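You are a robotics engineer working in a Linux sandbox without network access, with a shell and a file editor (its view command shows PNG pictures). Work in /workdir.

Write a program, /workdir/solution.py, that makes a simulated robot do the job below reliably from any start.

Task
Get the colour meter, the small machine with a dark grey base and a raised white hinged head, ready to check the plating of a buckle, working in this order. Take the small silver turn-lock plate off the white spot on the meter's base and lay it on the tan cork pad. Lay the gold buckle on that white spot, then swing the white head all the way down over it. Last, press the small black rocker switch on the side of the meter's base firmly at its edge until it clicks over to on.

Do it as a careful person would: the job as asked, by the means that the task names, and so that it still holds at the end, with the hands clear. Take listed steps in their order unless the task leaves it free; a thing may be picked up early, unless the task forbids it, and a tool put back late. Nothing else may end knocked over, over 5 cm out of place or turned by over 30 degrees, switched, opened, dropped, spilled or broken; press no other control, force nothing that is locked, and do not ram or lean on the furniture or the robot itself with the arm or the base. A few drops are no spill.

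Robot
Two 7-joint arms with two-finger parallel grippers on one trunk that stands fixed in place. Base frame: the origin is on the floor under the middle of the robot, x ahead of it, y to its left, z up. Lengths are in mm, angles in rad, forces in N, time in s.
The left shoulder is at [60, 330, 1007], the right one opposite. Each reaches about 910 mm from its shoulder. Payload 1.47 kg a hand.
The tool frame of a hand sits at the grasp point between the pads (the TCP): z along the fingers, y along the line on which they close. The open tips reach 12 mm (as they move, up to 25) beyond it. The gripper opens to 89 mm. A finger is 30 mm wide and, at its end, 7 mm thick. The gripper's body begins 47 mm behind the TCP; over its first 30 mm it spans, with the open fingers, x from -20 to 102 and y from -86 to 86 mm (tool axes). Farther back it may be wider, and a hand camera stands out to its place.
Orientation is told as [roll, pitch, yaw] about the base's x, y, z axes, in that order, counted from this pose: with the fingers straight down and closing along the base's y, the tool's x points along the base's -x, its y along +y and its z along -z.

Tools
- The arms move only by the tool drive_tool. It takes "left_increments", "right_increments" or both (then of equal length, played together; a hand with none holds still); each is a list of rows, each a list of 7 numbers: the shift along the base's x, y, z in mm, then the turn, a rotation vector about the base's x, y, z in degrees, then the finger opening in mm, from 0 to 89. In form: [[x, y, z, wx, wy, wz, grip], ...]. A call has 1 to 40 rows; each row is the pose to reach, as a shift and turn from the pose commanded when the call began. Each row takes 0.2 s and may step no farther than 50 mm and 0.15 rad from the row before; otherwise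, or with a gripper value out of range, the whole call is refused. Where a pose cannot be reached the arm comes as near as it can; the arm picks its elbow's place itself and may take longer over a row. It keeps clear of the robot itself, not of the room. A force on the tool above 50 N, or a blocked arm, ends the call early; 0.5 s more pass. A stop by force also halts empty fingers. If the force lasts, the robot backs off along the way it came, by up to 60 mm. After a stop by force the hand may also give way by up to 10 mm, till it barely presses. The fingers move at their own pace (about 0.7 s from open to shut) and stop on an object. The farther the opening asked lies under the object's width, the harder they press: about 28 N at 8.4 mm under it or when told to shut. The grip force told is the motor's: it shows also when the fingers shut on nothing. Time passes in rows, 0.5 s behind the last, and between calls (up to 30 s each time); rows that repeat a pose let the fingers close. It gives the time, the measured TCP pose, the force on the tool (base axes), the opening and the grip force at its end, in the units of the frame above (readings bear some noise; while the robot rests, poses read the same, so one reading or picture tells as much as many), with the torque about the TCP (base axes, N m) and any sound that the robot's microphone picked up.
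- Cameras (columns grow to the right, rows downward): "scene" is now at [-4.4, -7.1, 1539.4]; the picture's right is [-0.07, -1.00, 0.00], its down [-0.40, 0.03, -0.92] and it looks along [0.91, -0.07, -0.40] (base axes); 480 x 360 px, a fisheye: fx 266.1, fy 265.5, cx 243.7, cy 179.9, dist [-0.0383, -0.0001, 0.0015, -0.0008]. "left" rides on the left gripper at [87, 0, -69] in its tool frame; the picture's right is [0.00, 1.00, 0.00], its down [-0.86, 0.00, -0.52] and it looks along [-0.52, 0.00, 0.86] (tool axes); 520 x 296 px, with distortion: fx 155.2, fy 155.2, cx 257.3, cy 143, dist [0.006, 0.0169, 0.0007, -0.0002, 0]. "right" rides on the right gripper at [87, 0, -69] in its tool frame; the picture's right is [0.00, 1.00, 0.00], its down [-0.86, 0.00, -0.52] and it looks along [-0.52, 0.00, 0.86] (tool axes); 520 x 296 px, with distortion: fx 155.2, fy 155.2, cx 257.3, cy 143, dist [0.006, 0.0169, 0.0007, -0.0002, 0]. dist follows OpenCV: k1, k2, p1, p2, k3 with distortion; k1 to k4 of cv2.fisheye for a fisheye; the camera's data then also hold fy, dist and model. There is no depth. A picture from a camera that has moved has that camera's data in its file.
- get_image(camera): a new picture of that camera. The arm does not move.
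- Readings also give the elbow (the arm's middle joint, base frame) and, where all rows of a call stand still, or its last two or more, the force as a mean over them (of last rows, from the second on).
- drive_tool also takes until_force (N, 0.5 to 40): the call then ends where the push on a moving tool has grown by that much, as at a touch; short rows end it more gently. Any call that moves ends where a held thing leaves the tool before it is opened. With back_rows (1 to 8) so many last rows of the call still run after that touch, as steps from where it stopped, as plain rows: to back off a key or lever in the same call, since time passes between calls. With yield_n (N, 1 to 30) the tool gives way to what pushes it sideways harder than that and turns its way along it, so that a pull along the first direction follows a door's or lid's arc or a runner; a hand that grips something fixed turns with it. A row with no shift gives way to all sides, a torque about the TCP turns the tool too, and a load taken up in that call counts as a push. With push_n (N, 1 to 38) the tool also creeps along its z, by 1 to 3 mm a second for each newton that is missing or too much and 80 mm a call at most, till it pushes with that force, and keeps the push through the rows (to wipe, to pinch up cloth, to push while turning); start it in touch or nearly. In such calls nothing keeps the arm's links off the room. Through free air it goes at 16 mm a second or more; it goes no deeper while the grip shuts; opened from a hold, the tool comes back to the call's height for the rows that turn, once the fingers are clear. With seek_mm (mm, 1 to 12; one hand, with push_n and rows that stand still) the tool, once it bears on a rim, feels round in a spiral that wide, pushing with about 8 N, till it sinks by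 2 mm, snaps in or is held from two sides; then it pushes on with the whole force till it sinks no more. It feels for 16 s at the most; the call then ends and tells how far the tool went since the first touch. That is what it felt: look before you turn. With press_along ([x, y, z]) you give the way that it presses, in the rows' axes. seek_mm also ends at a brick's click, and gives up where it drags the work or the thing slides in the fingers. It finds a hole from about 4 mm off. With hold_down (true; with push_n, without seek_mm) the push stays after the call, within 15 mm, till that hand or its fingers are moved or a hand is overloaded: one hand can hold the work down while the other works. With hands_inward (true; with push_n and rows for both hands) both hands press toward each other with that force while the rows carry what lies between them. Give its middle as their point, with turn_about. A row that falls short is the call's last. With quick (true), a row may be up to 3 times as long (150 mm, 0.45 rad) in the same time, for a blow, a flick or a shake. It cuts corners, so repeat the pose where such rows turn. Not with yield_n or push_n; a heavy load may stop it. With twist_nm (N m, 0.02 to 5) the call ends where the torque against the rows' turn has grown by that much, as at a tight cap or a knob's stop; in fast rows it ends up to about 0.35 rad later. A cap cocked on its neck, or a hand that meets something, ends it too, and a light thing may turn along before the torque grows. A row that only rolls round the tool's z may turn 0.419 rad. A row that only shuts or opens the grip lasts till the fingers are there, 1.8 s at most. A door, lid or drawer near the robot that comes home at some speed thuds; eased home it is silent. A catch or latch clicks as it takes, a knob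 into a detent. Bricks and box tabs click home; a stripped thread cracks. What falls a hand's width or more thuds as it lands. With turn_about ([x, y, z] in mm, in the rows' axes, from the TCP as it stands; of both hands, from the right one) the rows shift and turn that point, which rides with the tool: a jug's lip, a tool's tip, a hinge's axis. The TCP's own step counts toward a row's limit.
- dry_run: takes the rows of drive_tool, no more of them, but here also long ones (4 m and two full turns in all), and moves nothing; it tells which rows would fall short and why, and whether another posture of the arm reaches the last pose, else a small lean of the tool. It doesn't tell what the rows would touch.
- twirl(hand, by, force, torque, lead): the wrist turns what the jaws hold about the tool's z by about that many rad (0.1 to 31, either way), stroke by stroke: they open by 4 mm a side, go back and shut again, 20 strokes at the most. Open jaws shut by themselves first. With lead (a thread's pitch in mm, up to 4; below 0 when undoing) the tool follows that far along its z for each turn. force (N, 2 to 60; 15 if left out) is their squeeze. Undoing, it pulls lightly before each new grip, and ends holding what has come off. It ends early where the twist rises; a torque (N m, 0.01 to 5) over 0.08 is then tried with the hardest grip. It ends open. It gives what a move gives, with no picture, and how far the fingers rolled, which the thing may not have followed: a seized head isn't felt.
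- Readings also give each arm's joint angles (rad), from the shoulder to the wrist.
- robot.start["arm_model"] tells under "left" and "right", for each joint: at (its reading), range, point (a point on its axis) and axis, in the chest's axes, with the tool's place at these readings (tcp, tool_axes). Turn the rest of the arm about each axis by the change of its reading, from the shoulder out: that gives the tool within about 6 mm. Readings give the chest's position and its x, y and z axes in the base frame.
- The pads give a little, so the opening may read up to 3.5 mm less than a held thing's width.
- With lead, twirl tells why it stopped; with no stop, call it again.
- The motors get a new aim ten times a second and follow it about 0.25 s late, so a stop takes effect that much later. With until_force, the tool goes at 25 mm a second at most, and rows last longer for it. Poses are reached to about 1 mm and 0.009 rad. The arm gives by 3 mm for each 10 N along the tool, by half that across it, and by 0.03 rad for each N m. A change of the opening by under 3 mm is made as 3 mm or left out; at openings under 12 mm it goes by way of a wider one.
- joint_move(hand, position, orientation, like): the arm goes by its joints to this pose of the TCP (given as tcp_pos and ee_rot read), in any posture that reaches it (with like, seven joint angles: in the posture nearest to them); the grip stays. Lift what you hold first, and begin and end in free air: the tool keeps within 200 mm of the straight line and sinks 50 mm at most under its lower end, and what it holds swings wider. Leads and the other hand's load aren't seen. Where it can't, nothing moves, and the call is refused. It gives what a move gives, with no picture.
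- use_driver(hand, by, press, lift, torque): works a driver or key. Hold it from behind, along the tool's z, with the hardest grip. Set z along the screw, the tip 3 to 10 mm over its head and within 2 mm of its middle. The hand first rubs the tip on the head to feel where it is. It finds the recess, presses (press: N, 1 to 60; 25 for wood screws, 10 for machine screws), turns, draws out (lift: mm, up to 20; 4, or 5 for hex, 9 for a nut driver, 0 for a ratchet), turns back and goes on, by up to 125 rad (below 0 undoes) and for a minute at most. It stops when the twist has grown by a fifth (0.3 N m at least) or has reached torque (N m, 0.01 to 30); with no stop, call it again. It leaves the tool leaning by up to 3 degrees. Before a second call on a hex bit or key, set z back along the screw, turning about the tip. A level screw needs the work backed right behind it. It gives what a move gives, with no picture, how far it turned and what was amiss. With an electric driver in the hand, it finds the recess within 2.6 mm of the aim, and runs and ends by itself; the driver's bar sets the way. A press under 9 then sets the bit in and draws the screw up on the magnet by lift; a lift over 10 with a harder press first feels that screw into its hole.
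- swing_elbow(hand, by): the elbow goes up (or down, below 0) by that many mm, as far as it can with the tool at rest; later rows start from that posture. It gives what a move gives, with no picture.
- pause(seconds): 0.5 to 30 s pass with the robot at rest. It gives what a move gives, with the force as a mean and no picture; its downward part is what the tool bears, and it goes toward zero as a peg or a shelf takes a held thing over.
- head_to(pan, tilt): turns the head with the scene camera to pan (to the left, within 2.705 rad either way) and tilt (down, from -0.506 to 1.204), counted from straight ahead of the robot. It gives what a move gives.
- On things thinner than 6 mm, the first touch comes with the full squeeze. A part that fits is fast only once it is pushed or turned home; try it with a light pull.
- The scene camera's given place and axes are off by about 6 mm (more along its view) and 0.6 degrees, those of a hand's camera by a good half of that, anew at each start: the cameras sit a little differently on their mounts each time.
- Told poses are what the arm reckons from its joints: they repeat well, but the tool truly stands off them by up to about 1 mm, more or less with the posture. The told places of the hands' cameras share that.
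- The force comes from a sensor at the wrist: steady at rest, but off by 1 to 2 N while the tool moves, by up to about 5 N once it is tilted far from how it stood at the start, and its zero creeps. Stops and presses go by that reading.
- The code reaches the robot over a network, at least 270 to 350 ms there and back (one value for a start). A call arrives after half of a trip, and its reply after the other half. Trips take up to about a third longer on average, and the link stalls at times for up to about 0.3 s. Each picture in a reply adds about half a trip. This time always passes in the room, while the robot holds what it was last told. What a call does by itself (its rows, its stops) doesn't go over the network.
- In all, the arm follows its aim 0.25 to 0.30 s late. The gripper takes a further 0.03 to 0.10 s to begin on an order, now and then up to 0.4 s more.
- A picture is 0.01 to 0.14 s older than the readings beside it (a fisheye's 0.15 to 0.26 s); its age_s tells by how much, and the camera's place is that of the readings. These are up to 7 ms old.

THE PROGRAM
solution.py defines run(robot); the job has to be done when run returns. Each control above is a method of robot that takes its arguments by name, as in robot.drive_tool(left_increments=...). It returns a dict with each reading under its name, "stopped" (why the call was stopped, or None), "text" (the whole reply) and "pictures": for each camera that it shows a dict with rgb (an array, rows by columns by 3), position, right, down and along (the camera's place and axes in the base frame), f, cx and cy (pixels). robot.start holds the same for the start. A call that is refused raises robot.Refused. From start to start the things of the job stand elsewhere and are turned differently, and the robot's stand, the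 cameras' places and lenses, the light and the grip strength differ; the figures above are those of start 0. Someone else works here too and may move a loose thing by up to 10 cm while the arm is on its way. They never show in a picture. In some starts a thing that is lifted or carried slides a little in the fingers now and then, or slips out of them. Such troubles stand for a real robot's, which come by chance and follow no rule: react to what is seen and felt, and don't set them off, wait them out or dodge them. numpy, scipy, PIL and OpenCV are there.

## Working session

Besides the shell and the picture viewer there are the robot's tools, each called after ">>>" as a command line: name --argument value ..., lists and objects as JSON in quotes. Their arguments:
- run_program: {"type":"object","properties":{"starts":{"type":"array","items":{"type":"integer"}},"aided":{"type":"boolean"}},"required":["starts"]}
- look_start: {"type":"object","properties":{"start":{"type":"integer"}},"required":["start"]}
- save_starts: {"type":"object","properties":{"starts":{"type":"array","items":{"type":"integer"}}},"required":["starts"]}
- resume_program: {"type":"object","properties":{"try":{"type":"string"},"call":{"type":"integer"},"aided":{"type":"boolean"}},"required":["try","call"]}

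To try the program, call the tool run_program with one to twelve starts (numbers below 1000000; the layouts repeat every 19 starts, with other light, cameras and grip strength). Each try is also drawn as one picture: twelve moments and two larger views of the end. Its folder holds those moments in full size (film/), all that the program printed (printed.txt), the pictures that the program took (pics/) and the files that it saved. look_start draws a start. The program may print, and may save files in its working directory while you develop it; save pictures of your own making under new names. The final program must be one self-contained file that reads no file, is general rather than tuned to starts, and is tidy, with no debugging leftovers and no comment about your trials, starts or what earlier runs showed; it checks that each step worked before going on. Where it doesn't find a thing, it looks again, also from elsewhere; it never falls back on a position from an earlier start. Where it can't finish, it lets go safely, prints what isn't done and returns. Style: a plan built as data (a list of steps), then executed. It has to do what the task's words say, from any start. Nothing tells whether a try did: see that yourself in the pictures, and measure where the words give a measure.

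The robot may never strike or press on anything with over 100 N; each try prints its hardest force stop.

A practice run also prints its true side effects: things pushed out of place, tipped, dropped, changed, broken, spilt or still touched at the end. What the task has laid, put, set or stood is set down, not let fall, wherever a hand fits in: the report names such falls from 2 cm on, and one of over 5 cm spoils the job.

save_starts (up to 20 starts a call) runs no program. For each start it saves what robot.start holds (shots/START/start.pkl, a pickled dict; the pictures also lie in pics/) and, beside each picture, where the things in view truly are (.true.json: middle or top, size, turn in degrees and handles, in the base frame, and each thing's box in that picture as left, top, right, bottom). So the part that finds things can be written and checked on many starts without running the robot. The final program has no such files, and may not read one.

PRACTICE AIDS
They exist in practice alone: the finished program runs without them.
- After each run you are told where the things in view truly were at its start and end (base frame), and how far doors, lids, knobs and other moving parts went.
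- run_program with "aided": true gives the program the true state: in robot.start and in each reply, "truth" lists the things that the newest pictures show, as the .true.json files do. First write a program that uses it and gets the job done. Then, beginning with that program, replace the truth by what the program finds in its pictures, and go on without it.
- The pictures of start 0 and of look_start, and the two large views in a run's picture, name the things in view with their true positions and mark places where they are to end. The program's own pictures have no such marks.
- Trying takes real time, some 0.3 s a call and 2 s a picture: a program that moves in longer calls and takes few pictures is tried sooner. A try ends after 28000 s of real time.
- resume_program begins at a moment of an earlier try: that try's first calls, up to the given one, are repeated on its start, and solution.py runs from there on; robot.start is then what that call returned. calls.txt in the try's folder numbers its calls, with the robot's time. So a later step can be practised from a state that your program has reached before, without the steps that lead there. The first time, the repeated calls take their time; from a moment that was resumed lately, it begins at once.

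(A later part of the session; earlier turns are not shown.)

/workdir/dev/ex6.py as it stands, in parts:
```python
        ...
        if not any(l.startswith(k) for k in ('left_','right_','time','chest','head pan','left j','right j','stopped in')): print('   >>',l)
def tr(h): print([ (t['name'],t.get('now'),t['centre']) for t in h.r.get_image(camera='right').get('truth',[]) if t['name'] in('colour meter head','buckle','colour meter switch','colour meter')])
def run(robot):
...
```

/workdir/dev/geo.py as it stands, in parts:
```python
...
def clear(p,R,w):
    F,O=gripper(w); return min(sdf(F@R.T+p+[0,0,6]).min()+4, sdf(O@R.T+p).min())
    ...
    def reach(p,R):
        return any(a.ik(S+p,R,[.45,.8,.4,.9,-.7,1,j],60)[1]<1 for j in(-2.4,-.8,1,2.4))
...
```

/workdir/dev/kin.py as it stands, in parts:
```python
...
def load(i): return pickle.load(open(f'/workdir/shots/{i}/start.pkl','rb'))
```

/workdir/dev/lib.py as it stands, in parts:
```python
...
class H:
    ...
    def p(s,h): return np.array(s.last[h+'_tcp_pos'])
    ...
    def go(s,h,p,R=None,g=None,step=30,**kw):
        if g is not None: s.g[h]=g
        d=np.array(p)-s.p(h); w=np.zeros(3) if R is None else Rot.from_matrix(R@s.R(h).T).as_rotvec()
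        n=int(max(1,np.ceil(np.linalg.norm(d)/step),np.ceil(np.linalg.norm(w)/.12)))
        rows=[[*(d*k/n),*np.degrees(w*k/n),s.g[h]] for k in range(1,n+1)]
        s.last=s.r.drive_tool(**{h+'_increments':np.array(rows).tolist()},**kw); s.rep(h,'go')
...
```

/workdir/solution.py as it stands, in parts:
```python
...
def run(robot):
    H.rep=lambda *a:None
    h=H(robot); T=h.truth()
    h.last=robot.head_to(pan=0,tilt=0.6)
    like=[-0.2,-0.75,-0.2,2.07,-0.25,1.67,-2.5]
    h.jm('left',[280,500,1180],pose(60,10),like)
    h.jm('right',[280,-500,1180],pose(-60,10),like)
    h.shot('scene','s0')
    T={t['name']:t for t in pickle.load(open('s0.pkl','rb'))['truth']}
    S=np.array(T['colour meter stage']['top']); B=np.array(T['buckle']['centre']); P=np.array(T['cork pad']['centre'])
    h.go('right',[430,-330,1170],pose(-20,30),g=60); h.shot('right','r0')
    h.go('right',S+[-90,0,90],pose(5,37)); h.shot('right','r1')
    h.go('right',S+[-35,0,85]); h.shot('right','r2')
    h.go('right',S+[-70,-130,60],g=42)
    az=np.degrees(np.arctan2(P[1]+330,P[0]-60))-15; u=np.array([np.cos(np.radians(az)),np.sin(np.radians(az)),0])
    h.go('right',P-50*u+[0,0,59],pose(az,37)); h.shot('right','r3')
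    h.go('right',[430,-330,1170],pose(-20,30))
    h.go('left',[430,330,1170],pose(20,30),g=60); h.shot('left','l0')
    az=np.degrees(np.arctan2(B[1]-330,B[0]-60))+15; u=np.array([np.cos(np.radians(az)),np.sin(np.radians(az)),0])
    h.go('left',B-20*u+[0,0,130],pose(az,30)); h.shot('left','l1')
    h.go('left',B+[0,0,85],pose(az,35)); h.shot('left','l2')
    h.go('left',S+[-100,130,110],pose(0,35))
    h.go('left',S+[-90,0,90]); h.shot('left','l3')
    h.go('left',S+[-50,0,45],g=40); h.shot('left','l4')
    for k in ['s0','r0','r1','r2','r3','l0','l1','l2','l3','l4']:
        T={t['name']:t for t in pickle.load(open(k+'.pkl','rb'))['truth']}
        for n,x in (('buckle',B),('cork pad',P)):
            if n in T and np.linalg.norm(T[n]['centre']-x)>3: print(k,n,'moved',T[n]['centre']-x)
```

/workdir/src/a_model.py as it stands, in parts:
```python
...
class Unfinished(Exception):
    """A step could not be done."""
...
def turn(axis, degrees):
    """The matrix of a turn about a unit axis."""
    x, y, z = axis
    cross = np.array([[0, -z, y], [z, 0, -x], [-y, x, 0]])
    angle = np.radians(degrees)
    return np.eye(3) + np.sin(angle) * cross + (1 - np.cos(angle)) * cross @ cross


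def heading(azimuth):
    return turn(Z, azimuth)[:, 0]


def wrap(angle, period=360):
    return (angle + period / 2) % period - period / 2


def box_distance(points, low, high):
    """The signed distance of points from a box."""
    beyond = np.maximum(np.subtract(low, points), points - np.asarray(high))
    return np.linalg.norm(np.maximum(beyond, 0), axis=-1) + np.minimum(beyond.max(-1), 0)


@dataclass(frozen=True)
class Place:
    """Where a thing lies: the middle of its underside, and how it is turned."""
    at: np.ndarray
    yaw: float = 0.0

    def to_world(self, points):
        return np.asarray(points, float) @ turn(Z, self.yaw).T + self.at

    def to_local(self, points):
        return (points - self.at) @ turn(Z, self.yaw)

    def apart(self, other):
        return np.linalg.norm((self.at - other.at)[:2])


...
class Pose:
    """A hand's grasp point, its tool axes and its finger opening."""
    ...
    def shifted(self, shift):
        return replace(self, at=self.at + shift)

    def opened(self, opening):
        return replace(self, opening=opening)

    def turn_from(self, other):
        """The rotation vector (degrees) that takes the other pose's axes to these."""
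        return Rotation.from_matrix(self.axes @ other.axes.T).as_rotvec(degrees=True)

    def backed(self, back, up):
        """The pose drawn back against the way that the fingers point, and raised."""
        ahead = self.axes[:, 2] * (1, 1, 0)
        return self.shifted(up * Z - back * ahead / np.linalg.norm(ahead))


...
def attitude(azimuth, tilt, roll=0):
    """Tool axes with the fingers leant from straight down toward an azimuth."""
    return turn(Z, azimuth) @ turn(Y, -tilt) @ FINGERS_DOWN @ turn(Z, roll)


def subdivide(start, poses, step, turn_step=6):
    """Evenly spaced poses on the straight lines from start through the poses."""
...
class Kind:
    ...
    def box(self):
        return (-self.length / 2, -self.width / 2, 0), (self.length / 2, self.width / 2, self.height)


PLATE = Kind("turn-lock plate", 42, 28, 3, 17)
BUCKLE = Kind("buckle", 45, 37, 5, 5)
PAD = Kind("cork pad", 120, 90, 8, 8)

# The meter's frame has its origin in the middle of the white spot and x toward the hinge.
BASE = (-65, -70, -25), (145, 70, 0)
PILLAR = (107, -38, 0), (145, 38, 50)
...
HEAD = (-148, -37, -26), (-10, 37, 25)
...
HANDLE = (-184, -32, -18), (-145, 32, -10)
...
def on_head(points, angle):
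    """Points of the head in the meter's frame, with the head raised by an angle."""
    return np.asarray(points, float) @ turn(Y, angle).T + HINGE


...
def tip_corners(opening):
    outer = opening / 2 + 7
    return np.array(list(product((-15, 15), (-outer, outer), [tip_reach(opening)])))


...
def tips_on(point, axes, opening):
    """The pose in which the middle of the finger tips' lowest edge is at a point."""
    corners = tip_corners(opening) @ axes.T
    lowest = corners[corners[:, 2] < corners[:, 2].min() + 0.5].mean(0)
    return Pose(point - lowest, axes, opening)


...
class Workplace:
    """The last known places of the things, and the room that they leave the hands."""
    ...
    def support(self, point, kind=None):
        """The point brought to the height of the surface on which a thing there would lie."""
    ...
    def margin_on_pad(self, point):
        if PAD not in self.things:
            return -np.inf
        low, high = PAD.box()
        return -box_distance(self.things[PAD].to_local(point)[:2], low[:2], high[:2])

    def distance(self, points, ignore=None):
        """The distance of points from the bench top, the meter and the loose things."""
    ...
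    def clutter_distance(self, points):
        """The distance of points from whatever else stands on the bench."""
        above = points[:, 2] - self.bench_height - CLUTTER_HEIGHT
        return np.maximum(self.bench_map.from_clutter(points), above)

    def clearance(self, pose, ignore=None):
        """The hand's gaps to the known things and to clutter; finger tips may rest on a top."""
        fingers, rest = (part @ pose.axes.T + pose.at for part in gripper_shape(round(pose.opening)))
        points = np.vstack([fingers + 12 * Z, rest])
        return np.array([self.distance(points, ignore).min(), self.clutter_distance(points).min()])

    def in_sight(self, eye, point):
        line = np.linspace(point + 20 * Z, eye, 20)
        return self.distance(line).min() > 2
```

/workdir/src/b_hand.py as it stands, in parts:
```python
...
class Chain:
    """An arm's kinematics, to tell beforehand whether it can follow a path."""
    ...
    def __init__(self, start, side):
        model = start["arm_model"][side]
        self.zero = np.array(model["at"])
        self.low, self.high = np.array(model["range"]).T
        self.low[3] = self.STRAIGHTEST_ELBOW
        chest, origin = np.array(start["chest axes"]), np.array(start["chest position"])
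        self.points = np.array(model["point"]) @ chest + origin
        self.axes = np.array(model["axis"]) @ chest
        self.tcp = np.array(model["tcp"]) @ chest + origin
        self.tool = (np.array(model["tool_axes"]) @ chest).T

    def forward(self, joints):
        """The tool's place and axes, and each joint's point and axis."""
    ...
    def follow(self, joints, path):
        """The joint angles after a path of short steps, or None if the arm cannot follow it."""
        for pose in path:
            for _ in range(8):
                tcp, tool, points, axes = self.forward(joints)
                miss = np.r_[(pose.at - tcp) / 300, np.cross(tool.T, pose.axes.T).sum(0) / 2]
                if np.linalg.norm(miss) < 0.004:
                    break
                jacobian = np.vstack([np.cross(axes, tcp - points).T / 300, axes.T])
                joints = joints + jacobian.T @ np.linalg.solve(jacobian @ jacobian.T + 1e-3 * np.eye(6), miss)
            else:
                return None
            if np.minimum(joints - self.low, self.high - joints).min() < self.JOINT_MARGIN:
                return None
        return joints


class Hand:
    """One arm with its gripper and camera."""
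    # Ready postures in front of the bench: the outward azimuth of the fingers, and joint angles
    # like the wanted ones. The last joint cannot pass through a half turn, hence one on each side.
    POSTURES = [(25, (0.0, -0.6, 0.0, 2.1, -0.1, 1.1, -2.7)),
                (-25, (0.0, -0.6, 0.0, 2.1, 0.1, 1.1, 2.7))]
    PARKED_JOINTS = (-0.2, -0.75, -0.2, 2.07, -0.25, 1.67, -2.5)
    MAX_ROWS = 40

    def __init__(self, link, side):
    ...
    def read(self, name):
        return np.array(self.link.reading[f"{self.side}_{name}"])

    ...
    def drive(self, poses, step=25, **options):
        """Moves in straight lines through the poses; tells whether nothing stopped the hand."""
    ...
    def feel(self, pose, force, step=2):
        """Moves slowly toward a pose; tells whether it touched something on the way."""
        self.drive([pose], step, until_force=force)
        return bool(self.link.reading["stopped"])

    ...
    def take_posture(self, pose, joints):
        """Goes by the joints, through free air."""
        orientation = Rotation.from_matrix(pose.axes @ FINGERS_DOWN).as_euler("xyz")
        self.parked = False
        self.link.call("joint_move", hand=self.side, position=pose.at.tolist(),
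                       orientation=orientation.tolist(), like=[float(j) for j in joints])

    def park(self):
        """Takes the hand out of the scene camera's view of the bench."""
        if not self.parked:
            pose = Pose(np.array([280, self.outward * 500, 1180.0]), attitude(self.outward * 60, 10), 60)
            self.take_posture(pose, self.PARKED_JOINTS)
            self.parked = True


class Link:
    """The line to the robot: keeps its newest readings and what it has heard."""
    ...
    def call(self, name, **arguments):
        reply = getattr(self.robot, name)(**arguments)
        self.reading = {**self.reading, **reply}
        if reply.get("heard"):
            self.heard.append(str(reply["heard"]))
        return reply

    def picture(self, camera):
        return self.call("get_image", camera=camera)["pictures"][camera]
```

```bash
cd /workdir/src && cat > d_plan.py <<'E'


# ---------------------------------------------------------------- planning moves

@dataclass(frozen=True)
class Move:
    """A way to a working pose, found free and within reach."""
    hand: Hand
    posture: tuple    # the ready posture to set out from, or None to go on from where the hand is
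    way: list         # the poses to pass, in free air
    pose: Pose        # the working pose
    joints: np.ndarray


class Planner:
    """Chooses among possible poses those that an arm can reach with the most room to spare."""
    ROOMY = np.array([14, 25])     # gaps to the known things and to clutter that are ample
    TIGHTEST = 3
    TILTS = (35, 38, 41, 31, 26)
    CARRY_HEIGHT = 12              # above the meter's base
    HOVER = (20, 25)
    STAND_OFFS = ((70, 75), (100, 35), (25, 110))

    def __init__(self, workplace):
        self.workplace = workplace

    def gaps(self, pose, ignore=None):
        return np.minimum(self.workplace.clearance(pose, ignore), self.ROOMY)

    def ranked(self, options, ignore=None):
        """Sorts (pose, penalty) options, best first, and leaves out those that do not fit."""
        rated = [(self.gaps(pose, ignore), penalty, pose) for pose, penalty in options]
        rated.sort(key=lambda r: r[1] - r[0] @ (1, 0.3))
        return [pose for gaps, _, pose in rated if gaps[0] >= self.TIGHTEST]

    def passage(self, hand, joints, start, poses, ignore=None):
        """The joint angles after a way that is nowhere much tighter than at its ends, or None."""
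        path = subdivide(start, poses, 20, 8)
        joints = hand.chain.follow(joints, path)
        if joints is None:
            return None
        least = np.minimum(self.gaps(start, ignore), self.gaps(poses[-1], ignore)) - (2, 5)
        least[0] = min(least[0], 8)
        return joints if all((self.gaps(pose, ignore) >= least).all() for pose in path) else None

    def moves(self, hands, poses, ways, ignore=None):
        """Yields a move for each of the poses that can be reached by one of its ways."""
        for hand in hands:
            starts = [(posture, *posture) for posture in hand.postures]
            if not hand.parked:
                starts.insert(0, (None, hand.pose, hand.read("joint angles")))
            for pose in poses:
                able = [s for s in starts if hand.chain.follow(s[2], subdivide(s[1], [pose], 60, 20)) is not None]
                for (posture, start, joints), way in product(able, ways(pose)):
                    joints = self.passage(hand, joints, start, [*way, pose], ignore)
                    if joints is not None:
                        yield Move(hand, posture, way, pose, joints)
                        break

    def ways_in(self, pose):
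        """Ways that end hovering just short of a pose."""
        hover = pose.backed(*self.HOVER)
        low = pose.backed(30, 8)
        return ([[hover]] + [[pose.backed(*off), hover] for off in self.STAND_OFFS]
                + [[pose.backed(110, 25), low]])

    def way_out(self, hand):
        """A way from where the hand is to one of its ready poses."""
        here, joints = hand.pose, hand.read("joint angles")
        for off, (ready, _) in product(((0, 0), *self.STAND_OFFS), hand.postures):
            way = [here.backed(*off), ready.opened(here.opening)]
            if self.passage(hand, joints, here, way) is not None:
                return way
        return [here.backed(*self.STAND_OFFS[1]), here.backed(160, 100)]

    def view(self, hands, point, swing):
        """A move that shows a point to a hand's camera, by choice from the given side."""
        yaw, options = self.workplace.meter.yaw, []
        for azimuth, tilt, off in product(range(-60, 61, 15), (35, 45), ((45, 75), (110, 90), (180, 110))):
            pose = tips_on(point, attitude(yaw + azimuth, tilt), 60).backed(*off)
            if self.workplace.in_sight(pose.at + pose.axes @ (87, 0, -69), point):
                options.append((pose, 0.05 * abs(azimuth - swing) + 0.2 * tilt + 0.05 * off[0]))
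        ways = lambda pose: [[]] + [[pose.backed(*off)] for off in self.STAND_OFFS]
        return next(self.moves(hands, self.ranked(options), ways), None)

    def grasp(self, hands, kind, targets):
        """A move that puts the open fingers round a thing, from which it can be taken to a target."""
        place, yaw = self.workplace.things[kind], self.workplace.meter.yaw
        now, options = hands[0].pose, []
        for quarter, skew, tilt, short, play in product(range(4), (0, -7, 7, -14, 14), self.TILTS, (0, 7), (18, 11)):
            azimuth = place.yaw + 90 * quarter + skew
            if abs(wrap(azimuth - yaw)) < 100:
                span = kind.length if quarter % 2 else kind.width
                pose = tips_on(place.at - short * heading(azimuth), attitude(azimuth, tilt), span + play)
                options.append((pose, 0.25 * abs(skew) + 0.1 * abs(tilt - 35) + 0.5 * short - 0.5 * play
                                + 0.02 * np.linalg.norm(pose.turn_from(now))))
        for move in islice(self.moves(hands, self.ranked(options, kind), self.ways_in, kind), 12):
            if self.carry(move.hand, move.joints, move.pose, kind, place.at, targets):
                return move
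        return None

    def carry(self, hand, joints, start, kind, origin, targets):
        """The way on which a held thing, now at origin, comes to rest on one of the targets."""
        meter = self.workplace.meter
        grip = origin - start.at
        cruise = meter.at[2] + self.CARRY_HEIGHT

        def held_at(point, swing):
            return Pose(point - turn(Z, swing) @ grip, turn(Z, swing) @ start.axes, start.opening)

        azimuth = np.degrees(np.arctan2(start.axes[1, 2], start.axes[0, 2]))
        options = [(held_at(target, wrap(meter.yaw + end - azimuth)), 3 * rank + 0.03 * abs(end))
                   for (rank, target), end in product(enumerate(targets), range(-70, 71, 10))]
        for end in self.ranked(options, kind):
            if hand.chain.follow(joints, subdivide(start, [end], 60, 20)) is None:
                continue
            swing = end.turn_from(start)[2]
            target = end.at + turn(Z, swing) @ grip
            for line in self.carry_lines(origin, target):
                line[:, 2] = cruise
                run = np.r_[0, np.cumsum(np.linalg.norm(np.diff(line, axis=0), axis=1))] + 1e-6
                way = [held_at(point, swing * part) for point, part in zip(line, run / run[-1])] + [end]
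                if self.passage(hand, joints, start, way, kind) is not None:
                    return way
        return None

    def carry_lines(self, origin, target):
        """Lines over the bench between two points, straight or round the front of the meter's head."""
        meter = self.workplace.meter
        a, b = meter.to_local(origin), meter.to_local(target)
        lines = [[a, b]]
        for front in (-25, -50):
            ahead_a, ahead_b = ((min(p[0], front), p[1], 0) for p in (a, b))
            lines += [[a, ahead_a, b], [a, ahead_b, b], [a, ahead_a, ahead_b, b], [a - 12 * X, ahead_a, ahead_b, b]]
        for wide in (-190, 190):
            if max(a[1] * wide, b[1] * wide) > abs(wide) * BASE[1][1]:
                lines.append([a, (-40, wide, 0), b])
        return [meter.to_world(line) for line in lines]

    def drag(self, hands, kind):
        """A move that sets the shut finger tips on a thing in a tight place, and the pull from there."""
        workplace = self.workplace
        place, meter = workplace.things[kind], workplace.meter
        if place.at[2] > meter.at[2] - 5:
            pull = meter.to_world((5, 0, 0)) - place.at
        else:
            ring = np.array([place.at + 50 * heading(a) for a in range(0, 360, 30)])
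            room = np.minimum(workplace.distance(ring + 60 * Z, kind), workplace.clutter_distance(ring))
            walls = box_distance(meter.to_local(ring), *BASE)
            pull = ring[np.argmax(np.min([room + 0.1 * walls, walls, workplace.bench_map.from_edge(ring)], 0))] - place.at
        pull = pull * (1, 1, 0)
        options = []
        for azimuth, tilt, roll in product(range(-60, 61, 10), (35, 50, 60, 65, 70), (0, -45, 45, -90, 90)):
            point = place.at + kind.height * Z + 2 * heading(meter.yaw + azimuth)
            options.append((tips_on(point, attitude(meter.yaw + azimuth, tilt, roll), 0), 0.01 * abs(azimuth)))
        for move in self.moves(hands, self.ranked(options, kind), self.ways_in, kind):
            if self.passage(move.hand, move.joints, move.pose, [move.pose.shifted(pull)], kind) is not None:
                return move, pull
        return None, pull

    def head_arc(self, axes, angles):
        """The poses that keep the head's handle bar between the finger tips."""
        bars = self.workplace.meter.to_world([on_head(HANDLE_BAR, angle) for angle in angles])
        return [Pose(bar - 12 * axes[:, 2], axes, 14) for bar in bars]

    def head_grasp(self, hands):
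        workplace = self.workplace
        angles = np.linspace(workplace.head_angle, -3, 8)
        for hand, tilt, roll in product(hands, (55, 65, 45), (-90, 90)):
            arc = self.head_arc(attitude(workplace.meter.yaw, tilt, roll * hand.outward), angles)
            ways = lambda pose: [[pose.shifted(-back * pose.axes[:, 2]) for back in backs] for backs in ((45,), (110, 45))]
            for move in self.moves([hand], [arc[0].opened(40)], ways, HANDLE):
                if hand.chain.follow(move.joints, subdivide(arc[0], arc[1:], 20)) is not None:
                    return move
        return None

    def rocker_press(self, hands):
        """A move that brings a corner of the shut finger tips to the rocker's raised edge."""
        meter, options = self.workplace.meter, []
        inward = meter.to_world(Y) - meter.at
        for azimuth, tilt in product((45, 35, 55, 25, 65), (45, 38, 52, 30)):
            axes = attitude(meter.yaw + azimuth, tilt, 90)
            corner = max(tip_corners(0) @ axes.T, key=lambda c: c @ inward)
            pose = Pose(meter.to_world(ROCKER_EDGE) - corner - 10 * inward, axes, 0)
            options.append((pose, 0.2 * abs(azimuth - 45) + 0.2 * abs(tilt - 45)))
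        ways = lambda pose: [[pose.shifted(up * Z - out * inward), pose.shifted(25 * Z - 10 * inward)]
                             for out, up in ((10, 25), (40, 70), (90, 90))]
        return next(self.moves(hands, self.ranked(options), ways), None), inward
E
cat > e_job.py <<'E'


# ---------------------------------------------------------------- doing the job

class Job:
    TRIES = 8
    HEAD_VIEWS = ((0, 0.6), (0.45, 0.6), (-0.45, 0.6), (0, 0.9))
    TOUCH = 3
    ON_SPOT = 6        # the buckle's middle lies this near to the spot's
    ON_PAD = 22        # the plate's middle lies this far inside the pad's edge

    def __init__(self, robot):
        self.link = Link(robot)
        self.hands = [Hand(self.link, side) for side in ("left", "right")]
        self.workplace = Workplace()
        self.planner = Planner(self.workplace)
        self.eyes = Eyes(self.link, self.workplace)
        self.active = None

    # -- getting about

    def hands_for(self, *points):
        """Both hands, the one on the points' side of the meter first."""
        side = sum(self.workplace.meter.to_local(point)[1] for point in points)
        return sorted(self.hands, key=lambda hand: -side * hand.outward - 100 * (hand is self.active))

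    def withdraw(self):
        if self.active:
            self.active.drive(self.planner.way_out(self.active))
            self.active = None

    def set_out(self, move):
        """Takes a move's way up to its last pose in free air; tells whether the hand got there."""
        if move.posture or move.hand is not self.active:
            self.withdraw()
        if move.posture:
            move.hand.take_posture(*move.posture)
        self.active = move.hand
        return move.hand.drive(move.way)

    def back_off(self):
        hand = self.active
        ways = self.planner.ways_in(hand.pose)[1:]
        way = max(ways, key=lambda way: min(self.planner.gaps(pose)[0] for pose in way))
        hand.drive(way[::-1])

    def clear_hands(self):
        self.withdraw()
        for hand in self.hands:
            hand.park()

    # -- finding things

    def survey(self, *kinds):
        """Looks over the bench with the scene camera, turning the head while something is missing."""
        self.clear_hands()
        missing = set(kinds)
        for pan, tilt in self.HEAD_VIEWS:
            self.link.call("head_to", pan=pan, tilt=tilt)
            if self.eyes.survey():
                missing -= self.eyes.spot_from_afar(missing)
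                if not missing:
                    break
        if self.workplace.meter is None:
            raise Unfinished("the colour meter was not found")

    def go_and_view(self, hands, point, swing=0):
        move = self.planner.view(hands, point, swing)
        return bool(move) and self.set_out(move) and move.hand.drive([move.pose])

    def view_meter(self, hands):
        for swing in (0, 30, -30):
            if self.go_and_view(hands, self.workplace.meter.at, swing) and self.eyes.see_meter(self.active):
                return
            if swing:
                self.survey()
        raise Unfinished("the colour meter was not seen from near by")

    def find(self, kind, hands):
        """Finds a thing with a hand's camera: where it was last, else all round the meter."""
        workplace = self.workplace
        if self.active and self.eyes.see(self.active, kind):
            return
        for _ in range(2):
            known = [workplace.things[kind].at] if kind in workplace.things else []
            around = [workplace.support(workplace.meter.to_world((0, y, 0))) for y in (0, 200, -200, 400, -400)]
            for point, swing in [*product(known, (0, 45, -45)), *product(around, [0])]:
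                order = hands if swing == 0 and point is known[0] else self.hands_for(point)
                if self.go_and_view(order, point, swing) and self.eyes.see(self.active, kind, point):
                    return
            self.survey(kind)
        raise Unfinished(f"the {kind.name} was not found")

    # -- moving a thing

    def targets(self, goal):
        """Where a thing may be laid, best first."""
        if goal is not PAD:
            return [self.workplace.meter.at]
        pad = self.workplace.things[PAD]
        points = pad.to_world([(0, 0, PAD.height), *product((-28, 28), (-13, 13), [PAD.height])])
        return [points[0], *sorted(points[1:], key=np.linalg.norm)[:2]]

    def lies_on(self, kind, goal):
        place = self.workplace.things[kind]
        if goal is PAD:
            return self.workplace.margin_on_pad(place.at) > self.ON_PAD
        return place.apart(self.workplace.meter) < self.ON_SPOT

    def lay(self, kind, goal):
        """Lays a thing on the pad or on the spot, taking it up anew till it is seen there."""
        workplace = self.workplace
        if goal is PAD:
            self.find(PAD, self.hands_for(workplace.things.get(PAD, workplace.meter).at))
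        hands = self.hands_for(workplace.things.get(kind, workplace.meter).at, self.targets(goal)[0])
        self.view_meter(hands)
        for _ in range(self.TRIES):
            self.find(kind, hands)
            if self.lies_on(kind, goal):
                return
            hands = self.hands_for(workplace.things[kind].at, self.targets(goal)[0])
            move = self.hover_over(kind, lambda: self.planner.grasp(hands, kind, self.targets(goal)))
            if move is None:
                self.drag_free(kind, hands)
            elif self.take(move, kind) and self.carry(move.hand, kind, goal):
                self.set_down(move.hand, kind)
            if self.active:
                self.back_off()
        self.find(kind, hands)
        if not self.lies_on(kind, goal):
            raise Unfinished(f"the {kind.name} could not be laid in its place")

    def hover_over(self, kind, plan):
        """Follows a thing till the hand hovers just short of it; gives the move, or None if none fits."""
        for _ in range(self.TRIES):
            move, before = plan(), self.workplace.things[kind]
            if move is None:
                return None
            if not (self.set_out(move) and self.eyes.see(move.hand, kind)):
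                self.back_off()
                self.find(kind, [move.hand])
                continue
            now = self.workplace.things[kind]
            if now.apart(before) < 2.5 and abs(wrap(now.yaw - before.yaw, 180)) < 7:
                return replace(move, pose=move.pose.shifted(now.at - before.at))
        raise Unfinished(f"the hand could not be brought to the {kind.name}")

    def take(self, move, kind):
        """Sets the finger tips down beside a thing and grips it; tells whether it is held."""
        hand, pose = move.hand, move.pose
        hand.drive([pose.shifted(9 * Z)], until_force=self.TOUCH)
        if self.link.reading["stopped"] or not hand.feel(pose.shifted(-9 * Z), self.TOUCH):
            return False
        hand.drive([hand.pose.shifted(0.8 * Z)])
        width = hand.grip(0)
        if min(abs(width - span) for span in (kind.length, kind.width)) > 4:
            hand.grip(pose.opening)
            return False
        self.eyes.felt(self.workplace.things[kind].at[2], hand.pose.at[2] - pose.at[2])
        hand.holding = Hold(kind, width, hand.pose.axes.T @ (self.workplace.things[kind].at - pose.at))
        return True

    def still_held(self, hand):
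        """Tells whether the fingers hold their thing, and notes where it is or was last."""
        hold, pose = hand.holding, hand.pose
        point = self.workplace.support(pose.at + pose.axes @ hold.offset)
        self.workplace.things[hold.kind] = replace(self.workplace.things[hold.kind], at=point)
        if hand.read("width") < hold.width / 2:
            hand.holding = None
        return hand.holding is not None

    def carry(self, hand, kind, goal):
        """Carries the held thing low till it hangs over its goal, looking for the goal on arrival."""
        for _ in range(self.TRIES):
            targets, start = self.targets(goal), hand.pose.opened(hand.holding.width)
            origin = start.at + start.axes @ hand.holding.offset
            way = self.planner.carry(hand, hand.read("joint angles"), start, kind, origin, targets)
            if way is None:
                break
            arrived = hand.drive([pose.opened(0) for pose in way[:-1]], 20)
            if not self.still_held(hand):
                return False
            self.eyes.see(hand, PAD) if goal is PAD else self.eyes.see_meter(hand)
            if arrived and np.linalg.norm(self.targets(goal)[0] - targets[0]) < (10 if goal is PAD else 3):
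                break
        return True

    def set_down(self, hand, kind):
        """Lowers the held thing till it rests, and lets go."""
        self.still_held(hand)
        hold, pose = hand.holding, hand.pose
        if hold:
            drop = (pose.at + pose.axes @ hold.offset - self.workplace.things[kind].at)[2]
            hand.feel(pose.shifted(-(drop + 12) * Z), self.TOUCH)
            hand.drive([hand.pose.shifted(0.5 * Z)])
            hand.grip(hold.width + 14)
            hand.holding = None

    def drag_free(self, kind, hands):
        """Draws a thing out of a place where the open fingers do not fit round it."""
        move = self.hover_over(kind, lambda: self.planner.drag(hands, kind)[0])
        if move is None:
            raise Unfinished(f"the {kind.name} lies where no hand can take it")
        hand, pull = move.hand, self.planner.drag(hands, kind)[1]
        hand.drive([move.pose.shifted(5 * Z)], until_force=self.TOUCH)
        if not self.link.reading["stopped"]:
            hand.feel(move.pose.shifted(-6 * Z), 4, 1)
        hand.drive([hand.pose.shifted(pull)], 4)
        hand.drive([hand.pose.backed(6, 8)])
        self.workplace.things[kind] = replace(self.workplace.things[kind], at=move.pose.at + pull)

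    # -- working the meter

    def lower_head(self):
        """Takes the head's handle loosely between the fingers and leads it down till it rests."""
        workplace, planner = self.workplace, self.planner
        hands = self.hands_for(workplace.meter.at)
        for _ in range(3):
            move = planner.head_grasp(hands)
            if move is None:
                raise Unfinished("the head's handle is out of reach")
            hand, axes = move.hand, move.pose.axes
            if self.set_out(move) and not hand.feel(move.pose, 5, 5):
                hand.grip(14)
                hand.drive(planner.head_arc(axes, np.linspace(workplace.head_angle, 12, 12)), 8, until_force=12)
                if not self.link.reading["stopped"]:
                    hand.drive(planner.head_arc(axes, (8, 4, 0, -4)), 2, until_force=4)
                hand.grip(40)
            hand.drive([hand.pose.shifted(-60 * axes[:, 2])])
            self.eyes.see_head(hand)
            if workplace.head_angle < 6:
                return
        raise Unfinished("the head is not all the way down")

    def switch_on(self):
        """Presses the rocker's raised edge till it clicks, but not so hard that the meter slides."""
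        hands = self.hands_for(self.workplace.meter.to_world(-200 * Y))
        for force in (4.5, 5.5, 7, 10):
            self.view_meter(hands[:1])
            move, inward = self.planner.rocker_press(hands[:1])
            if move is None:
                raise Unfinished("the rocker switch is out of reach")
            hand = move.hand
            if self.set_out(move) and not hand.feel(move.pose, self.TOUCH, 5):
                self.link.heard.clear()
                hand.feel(move.pose.shifted(20 * inward), force, 1)
                hand.drive([move.pose])
            clicked = any("click" in sound for sound in self.link.heard)
            hand.drive(move.way[::-1])
            if clicked:
                return
        raise Unfinished("the rocker switch did not click")

    def let_go(self):
        """Sets down whatever is held and takes the hands away."""
        for hand in self.hands:
            if hand.holding:
                self.set_down(hand, hand.holding.kind)
                self.back_off()
        self.clear_hands()


SPOT = "white spot"

PLAN = [
    ("find the meter, the pad and the buckle", Job.survey, (PAD, BUCKLE)),
    ("lay the turn-lock plate on the cork pad", Job.lay, (PLATE, PAD)),
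    ("lay the buckle on the white spot", Job.lay, (BUCKLE, SPOT)),
    ("swing the head down over the buckle", Job.lower_head, ()),
    ("press the rocker switch on", Job.switch_on, ()),
    ("take the hands clear", Job.clear_hands, ()),
]


def run(robot):
    job = Job(robot)
    for index, (description, step, arguments) in enumerate(PLAN):
        try:
            step(job, *arguments)
        except (Unfinished, robot.Refused) as trouble:
            print(f"Stopped: {trouble}. Not done: " + "; ".join(entry[0] for entry in PLAN[index:]) + ".")
            job.let_go()
            return
        print(f"Done: {description}.")
E
python - <<'E'
import re
s=open('/workdir/src/b_hand.py').read()
s=s.replace('''class Hand:
''','''@dataclass(frozen=True)
class Hold:
    """What a hand holds, at which opening, and where that is in the tool's frame."""
    kind: Kind
    width: float
    offset: np.ndarray


class Hand:
''')
open('/workdir/src/b_hand.py','w').write(s)
E
```

```text
(no output)
```

```bash
cd /workdir/src && cat > c_eyes.py <<'E'


# ---------------------------------------------------------------- pictures

def corners(low, high):
    return np.array(list(product(*zip(low, high))), float)


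class Picture:
    """A camera's picture as brightness, redness and yellowness (differences of logarithms)."""

    def __init__(self, shot, lift=0.0):
        self.shot = shot
        self.eye = np.array(shot["position"]) + lift * Z
        self.axes = np.array([shot["right"], shot["down"], shot["along"]])
        red, green, blue = np.log(shot["rgb"].astype(np.float32) + 8).transpose(2, 0, 1)
        self.colour = np.dstack([green, red - green, green - blue])

    def pixels(self, points):
        shot, k = self.shot, self.shot["dist"]
        x, y, z = np.moveaxis((points - self.eye) @ self.axes.T, -1, 0)
        if shot["model"] == "fisheye":
            radius = np.hypot(x, y) + 1e-9
            angle = np.arctan2(radius, z)
            scale = angle * np.polyval([*k[3::-1], 1], angle ** 2) / radius
            u, v = x * scale, y * scale
        else:
            x, y = x / np.maximum(z, 1e-3), y / np.maximum(z, 1e-3)
            square = x * x + y * y
            scale = np.polyval([k[4], k[1], k[0], 1], np.minimum(square, 5))
            u = x * scale + 2 * k[2] * x * y + k[3] * (square + 2 * x * x)
            v = y * scale + 2 * k[3] * x * y + k[2] * (square + 2 * y * y)
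        return np.stack([shot["f"] * u + shot["cx"], shot["fy"] * v + shot["cy"]], -1)

    def sample(self, image, points):
        """An image's values where points show in it; not a number for points out of view."""
        pixels = np.clip(self.pixels(points), -9, 9999).astype(np.float32)
        rows = pixels.reshape(-1, pixels.shape[-2], 2)
        values = cv2.remap(image, rows, None, cv2.INTER_LINEAR, borderValue=(np.nan,) * 4)
        return values.reshape(points.shape[:-1] + image.shape[2:])

    def shadow(self, points, height):
        """Where the lines of sight through points meet a level."""
        rays = points - self.eye
        return self.eye + rays * (height - self.eye[2]) / rays[..., 2:]


class BenchMap:
    """The bench top from above: its outline, and what else stands on it."""
    CELL = 5
    CORNER = np.array([250, -950])
    SIZE = (220, 380)

    @classmethod
    def points(cls, height):
        x, y = np.indices(cls.SIZE) * cls.CELL + cls.CORNER[:, None, None]
        return np.dstack([x, y, np.full(cls.SIZE, height)]).astype(float)

    def __init__(self, picture, height):
        self.picture, self.height = picture, height
        colour = cv2.blur(np.nan_to_num(picture.sample(picture.colour, self.points(height))), (3, 3))
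        self.wood = np.median(colour[colour[..., 1:].sum(-1) > 0.15], axis=0)
        for _ in range(3):
            self.bare = (np.abs(colour - self.wood) < (0.5, 0.11, 0.11)).all(-1)
            self.wood = np.median(colour[self.bare], axis=0)
        solid = cv2.morphologyEx(self.bare.astype(np.uint8), cv2.MORPH_OPEN, np.ones((5, 5)))
        _, labels, stats, _ = cv2.connectedComponentsWithStats(solid)
        top = labels == 1 + np.argmax(stats[1:, cv2.CC_STAT_AREA])
        self.top = cv2.fillConvexPoly(np.zeros(self.SIZE, np.uint8), cv2.convexHull(cv2.findNonZero(top.astype(np.uint8))), 1)
        self.edge = self.signed_distance(1 - self.top)
        self.clutter = None

    def signed_distance(self, mask):
        return self.CELL * (cv2.distanceTransform(1 - mask, cv2.DIST_L2, 5) - cv2.distanceTransform(mask, cv2.DIST_L2, 5))

    def cells(self, points):
        return np.clip(np.rint((points[..., :2] - self.CORNER) / self.CELL), 0, np.subtract(self.SIZE, 1)).astype(np.int32)

    def mark_clutter(self, known):
        """Takes for clutter all on the top that is neither wood nor within the known bodies."""
        explained = np.zeros(self.SIZE, np.uint8)
        for body in known:
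            outline = cv2.convexHull(self.cells(self.picture.shadow(body, self.height))[:, ::-1].copy())
            cv2.fillConvexPoly(explained, outline, 1)
        mask = self.top & ~self.bare & (1 - cv2.dilate(explained, np.ones((7, 7))))
        self.clutter = self.signed_distance(cv2.morphologyEx(mask, cv2.MORPH_OPEN, np.ones((9, 9))))

    def from_clutter(self, points):
        return self.clutter[tuple(np.moveaxis(self.cells(points), -1, 0))]

    def from_edge(self, points):
        return self.edge[tuple(np.moveaxis(self.cells(points), -1, 0))]
E
cat > ../dev/aided.py <<'E'


import pickle, time
class Eyes:
    def __init__(self, link, workplace):
        self.link, self.workplace, self.n = link, workplace, 0
    def shoot(self, camera, tag):
        r = self.link.call("get_image", camera=camera); self.n += 1
        self.pic = r['pictures'][camera]
        self.T = {t['name']: t for t in r['truth']}
        pickle.dump({'pic': self.pic, 'truth': r['truth'], 'state': {k: v for k, v in self.link.reading.items() if k not in ('pictures', 'arm_model', 'truth')}}, open(f'{self.n:02d}_{tag}.pkl', 'wb'))
        if 'colour meter stage' in self.T: self.workplace.meter = Place(np.array(self.T['colour meter stage']['top']), wrap(self.T['colour meter stage']['yaw'] - 180))
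    def put(self, kind):
        t = self.T.get(kind.name)
        if not t: print('  not in view', kind.name); return False
        p = Place(np.array([*t['centre'][:2], t['foot_top_z'][0]]), t['yaw'])
        old = self.workplace.things.get(kind)
        if old is None or old.apart(p) > 1.5 or t['tilt']: print(f"  [{self.n}] t={self.link.reading['time']}", kind.name, 'rel', self.workplace.meter.to_local(p.at).round(), t['yaw'], 'tilt', t['tilt'], 'moved', None if old is None else (p.at - old.at).round())
        self.workplace.things[kind] = p
        return True
    def survey(self):
        self.shoot('scene', 'scene'); w = self.workplace
        w.bench_map = BenchMap(Picture(self.pic), 1000)
        for k in (PLATE, PAD, BUCKLE): self.put(k)
        w.bench_map.mark_clutter([w.meter.to_world(corners(*BASE)), w.meter.to_world(np.vstack([corners(*PILLAR), on_head(corners(*HEAD), 64.5), on_head(corners(*HANDLE), 64.5)])), w.things[PAD].to_world(corners(*PAD.box()))])
        return True
    def spot_from_afar(self, kinds): return set(kinds)
    def see_meter(self, hand):
        self.shoot(hand.side, 'meter'); self.held(hand); return True
    def held(self, hand):
        if hand.holding and hand.holding.kind.name in self.T:
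            t = self.T[hand.holding.kind.name]; p = hand.pose
            print('  in hand', (np.array([*t['centre'][:2], t['foot_top_z'][0]]) - p.at - p.axes @ hand.holding.offset).round(1), 'tilt', t['tilt'], 'w', hand.read('width'))
    def see(self, hand, kind, near=None):
        self.shoot(hand.side, kind.name.split()[-1]); self.held(hand); return self.put(kind)
    def felt(self, height, miss): print('  felt', height, round(miss, 1))
    def see_head(self, hand):
        self.shoot(hand.side, 'head'); self.workplace.head_angle = self.T['colour meter head']['now']; print('  head', self.workplace.head_angle)
E
cat > ../dev/trace.py <<'E'


_call = Link.call
def _traced(self, name, **a):
    r = _call(self, name, **a)
    if name != 'get_image':
        side = a.get('hand') or ('left' if 'left_increments' in a else 'right')
        extra = ' REACH' if 'out of reach' in r['text'] else ''
        rows = a.get(side + '_increments')
        open('trace.txt', 'a').write(f"{r['time']:.1f} {name} {side} n={len(rows) if rows else ''} uf={a.get('until_force','')} p={r[side+'_tcp_pos']} r={r[side+'_ee_rot']} F={r[side+'_ft_force']} w={r[side+'_width']} q={r[side+'_joint angles']} {r.get('heard') or ''} {r['stopped'] or ''}{extra}\n")
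        if extra or r.get('heard') or (r['stopped'] and 'as much as was asked' not in r['stopped']): print('  !!', r['time'], name, side, r['stopped'], r.get('heard'), extra)
    return r
Link.call = _traced
def _wrap(cls, name, show):
    f = getattr(cls, name)
    def g(self, *a, **k):
        import time
        t = time.process_time(); r = f(self, *a, **k); print('  ', name, show(self, r, *a), f'{time.process_time()-t:.1f}s'); return r
    setattr(cls, name, g)
def _mv(s, m, *a):
    if m is None: return 'NONE'
    z = m.pose.axes[:, 2]
    return f"{m.hand.side} {'' if m.posture is None else 'posture%+.0f' % m.posture[1][6]} az {np.degrees(np.arctan2(z[1], z[0])):.0f} tilt {np.degrees(np.arccos(-z[2])):.0f} w {m.pose.opening:.0f} way {len(m.way)} gaps {s.gaps(m.pose, a[1] if len(a) > 1 and isinstance(a[1], Kind) else None).round()}"
_wrap(Planner, 'grasp', _mv); _wrap(Planner, 'drag', lambda s, r, *a: _mv(s, r[0], *a))
E
cat > ../dev/build.sh <<'E'
#!/bin/bash
cd /workdir/src
case $1 in
 aided) cat a_model.py b_hand.py c_eyes.py d_plan.py e_job.py ../dev/aided.py ../dev/trace.py > ../solution.py;;
 trace) cat a_model.py b_hand.py c_eyes.py c_find.py d_plan.py e_job.py ../dev/trace.py ../dev/trace2.py > ../solution.py;;
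 final) cat a_model.py b_hand.py c_eyes.py c_find.py d_plan.py e_job.py > ../solution.py;;
esac
E
chmod +x ../dev/build.sh; ../dev/build.sh aided
cat > ../dev/fake.py <<'E'
"kinematic stand-in for the robot, to try the planner offline"
import sys,pickle,os,time,numpy as np
sys.path.insert(0,'/workdir'); os.makedirs('/tmp/fk',exist_ok=True); os.chdir('/tmp/fk')
import solution as s
from scipy.spatial.transform import Rotation as Rot
class Fake:
    class Refused(Exception): pass
    def __init__(f,n,moves={}):
        f.start=pickle.load(open(f'/workdir/shots/{n%19}/start.pkl','rb')); f.r=dict(f.start); f.r['time']=0
        import json
        T=json.load(open(f'/workdir/shots/{n%19}/pics/000_scene.true.json')); T=T if isinstance(T,list) else T['things']
        f.T={t['name']:t for t in T}
        f.ch={h:s.Chain(f.start,h) for h in('left','right')}; f.held=None; f.moves=moves; f.bad=0
    def set(f,h,q):
        p,R=f.ch[h].forward(q)[:2]; f.r[h+'_joint angles']=list(q); f.r[h+'_tcp_pos']=list(p); f.r[h+'_ee_rot']=list(Rot.from_matrix(R@s.FINGERS_DOWN).as_euler('xyz'))
E
ls /workdir/shots/0 /workdir/shots/0/pics; python -c "
import json; print(json.load(open('/workdir/shots/0/pics/000_scene.true.json')))" | cut -c1-600
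```

```text
/workdir/shots/0:
pics
start.pkl

/workdir/shots/0/pics:
000_left.json
000_left.png
000_left.true.json
000_right.json
000_right.png
000_right.true.json
000_scene.json
000_scene.png
000_scene.true.json
{'time_s': 0.0, 'things': [{'name': 'turn-lock plate', 'centre': [735.0, 50.0, 1033.0], 'size': [42.0, 28.0, 17.0], 'yaw': -90.0, 'tilt': 0, 'foot_top_z': [1025.0, 1042.0], 'box': [203, 231, 215, 238]}, {'name': 'cork pad', 'centre': [872.0, -211.0, 1004.0], 'size': [120.0, 90.0, 8.0], 'yaw': 59.0, 'tilt': 0, 'foot_top_z': [1000.0, 1008.0], 'box': [268, 208, 297, 228]}, {'name': 'buckle', 'centre': [657.0, 418.0, 1002.0], 'size': [45.0, 37.0, 5.0], 'yaw': -70.0, 'tilt': 0, 'foot_top_z': [1000.0, 1005.0], 'box': [97, 247, 111, 257]}, {'name': 'colour meter stage', 'top': [735.0, 50.0, 1025.0], 
```

```bash
rm /workdir/dev/fake.py; cd /workdir; python -c "import solution"
```

```text
(no output)
```

>>> run_program --starts '[0]' --aided true

```text
start 0: the program crashed; ended at 9 s after 5 calls; force stops 0; side effects: none; picture: runs/011_start0/film.png
truly, at the start (base frame, mm): turn-lock plate middle [735.0, 50.0, 1033.0], turned -90.0 degrees; cork pad middle [872.0, -211.0, 1004.0], turned 59.0 degrees; buckle middle [657.0, 418.0, 1002.0], turned -70.0 degrees; colour meter stage top [735.0, 50.0, 1025.0], turned 180.0 degrees; colour meter head middle [801.0, 50.0, 1148.0], turned to 64.5 degrees (shut 0.0, open 65.0)
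truly, at the end (base frame, mm): turn-lock plate middle [735.0, 50.0, 1033.0], turned -90.0 degrees; cork pad middle [872.0, -211.0, 1004.0], turned 59.0 degrees; buckle middle [657.0, 418.0, 1002.0], turned -70.0 degrees; colour meter stage top [735.0, 50.0, 1025.0], turned 180.0 degrees; colour meter head middle [801.0, 50.0, 1148.0], turned to 64.5 degrees (shut 0.0, open 65.0); colour meter switch middle [780.0, -26.0, 1012.0], turned to -7.0 degrees (shut -7.0, open 7.0)
truly, parts that move: colour meter head turns from 0 (shut) to 65 (open) degrees: 64.5 at the start, 64.5 to 64.5 on the way, 64.5 at the end; counting scale tare key slides from 0 (shut) to 2 (open) mm: -0 at the start, -0 to -0 on the way, -0 at the end; sample key slides from 0 (shut) to 2 (open) mm: -0 at the start, -0 to -0 on the way, -0 at the end; colour meter switch turns from -7 (shut) to 7 (open) degrees: -7 at the start, -7 to -7 on the way, -7 at the end
  [1] t=6.3 turn-lock plate rel [0. 0. 0.] -90.0 tilt 0 moved None
  [1] t=6.3 cork pad rel [ 137. -261.  -25.] 59.0 tilt 0 moved None
  [1] t=6.3 buckle rel [-78. 368. -25.] -70.0 tilt 0 moved None
Done: find the meter, the pad and the buckle.
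Traceback (most recent call last):
  File "solution.py", line 950, in run
    step(job, *arguments)
    ~~~~^^^^^^^^^^^^^^^^^
  File "solution.py", line 785, in lay
    self.find(PAD, self.hands_for(workplace.things.get(PAD, workplace.meter).at))
    ~~~~~~~~~^^^^^^^^^^^^^^^^^^^^^^^^^^^^^^^^^^^^^^^^^^^^^^^^^^^^^^^^^^^^^^^^^^^^
  File "solution.py", line 760, in find
    if self.go_and_view(order, point, swing) and self.eyes.see(self.active, kind, point):
       ~~~~~~~~~~~~~~~~^^^^^^^^^^^^^^^^^^^^^
  File "solution.py", line 740, in go_and_view
    return bool(move) and self.set_out(move) and move.hand.drive([move.pose])
                          ~~~~~~~~~~~~^^^^^^
  File "solution.py", line 710, in set_out
    return move.hand.drive(move.way)
           ~~~~~~~~~~~~~~~^^^^^^^^^^
  File "solution.py", line 349, in drive
    return np.linalg.norm(self.pose.at - path[-1].at) < 8
                                         ~~~~^^^^
IndexError: list index out of range
```

```bash
cd /workdir/src && python - <<'E'
s=open('e_job.py').read()
s=s.replace("""        self.active = move.hand
        return move.hand.drive(move.way)""","""        self.active = move.hand
        return not move.way or move.hand.drive(move.way)""")
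s=s.replace("""            for point, swing in [*product(known, (0, 45, -45)), *product(around, [0])]:
                order = hands if swing == 0 and point is known[0] else self.hands_for(point)
                if self.go_and_view(order, point, swing) and self.eyes.see(self.active, kind, point):
                    return
""","""            views = [(hands, *view) for view in product(known, (0, 45, -45))]
            for order, point, swing in views + [(self.hands_for(point), point, 0) for point in around]:
                if self.go_and_view(order, point, swing) and self.eyes.see(self.active, kind, point):
                    return
""")
s=s.replace("""        if goal is PAD:
            self.find(PAD, self.hands_for(workplace.things.get(PAD, workplace.meter).at))
        hands = self.hands_for(workplace.things.get(kind, workplace.meter).at, self.targets(goal)[0])
        self.view_meter(hands)
""","""        hands = self.hands_for(*(workplace.things.get(thing, workplace.meter).at for thing in (kind, goal)))
        self.view_meter(hands)
        if goal is PAD:
            self.find(PAD, hands)
""")
open('e_job.py','w').write(s)
E
../dev/build.sh aided
```

```text
(no output)
```

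>>> run_program --starts '[0]' --aided true

```text
start 0: the program ran to its end; ended at 115 s after 55 calls; force stops 0; side effects: none; picture: runs/012_start0/film.png
truly, at the start (base frame, mm): turn-lock plate middle [735.0, 50.0, 1033.0], turned -90.0 degrees; cork pad middle [872.0, -211.0, 1004.0], turned 59.0 degrees; buckle middle [657.0, 418.0, 1002.0], turned -70.0 degrees; colour meter stage top [735.0, 50.0, 1025.0], turned 180.0 degrees; colour meter head middle [801.0, 50.0, 1148.0], turned to 64.5 degrees (shut 0.0, open 65.0)
truly, at the end (base frame, mm): turn-lock plate middle [848.0, -227.0, 1016.0], turned -90.0 degrees; cork pad middle [872.0, -211.0, 1004.0], turned 59.0 degrees; buckle middle [735.0, 49.0, 1027.0], turned -90.0 degrees; colour meter head middle [761.0, 50.0, 1077.0], turned to 1.9 degrees (shut 0.0, open 65.0); colour meter switch middle [780.0, -26.0, 1012.0], turned to -7.0 degrees (shut -7.0, open 7.0)
truly, parts that move: colour meter head turns from 0 (shut) to 65 (open) degrees: 64.5 at the start, 1.9 to 64.5 on the way, 1.9 at the end; counting scale tare key slides from 0 (shut) to 2 (open) mm: -0 at the start, -0 to -0 on the way, -0 at the end; sample key slides from 0 (shut) to 2 (open) mm: -0 at the start, -0 to -0 on the way, -0 at the end; colour meter switch turns from -7 (shut) to 7 (open) degrees: -7 at the start, -7 to -7 on the way, -7 at the end; counting scale pan slides from -2 (shut) to 12 (open) mm: 0.5 at the start, 0.5 to 0.5 on the way, 0.5 at the end
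  [1] t=6.3 turn-lock plate rel [0. 0. 0.] -90.0 tilt 0 moved None
  [1] t=6.3 cork pad rel [ 137. -261.  -25.] 59.0 tilt 0 moved None
  [1] t=6.3 buckle rel [-78. 368. -25.] -70.0 tilt 0 moved None
Done: find the meter, the pad and the buckle.
   grasp right  az 0 tilt 35 w 60 way 1 gaps [12. 25.] 0.6s
  felt 1025.0 3.8
  in hand [ 0.5 -0.3 -4.1] tilt 0 w 41.9
  [7] t=39.2 turn-lock plate rel [ 113. -277.  -17.] -90.0 tilt 0 moved [1. 1. 0.]
Done: lay the turn-lock plate on the cork pad.
   grasp left  az 20 tilt 35 w 63 way 1 gaps [12. 25.] 0.4s
  felt 1000.0 3.2
  in hand [ 0.6 -1.  -3.6] tilt 0 w 44.8
  [12] t=77.2 buckle rel [ 0. -1.  0.] -90.0 tilt 0 moved [ 1. -2.  0.]
Done: lay the buckle on the white spot.
  head 1.9
Done: swing the head down over the buckle.
Stopped: the colour meter was not seen from near by. Not done: press the rocker switch on; take the hands clear.
```

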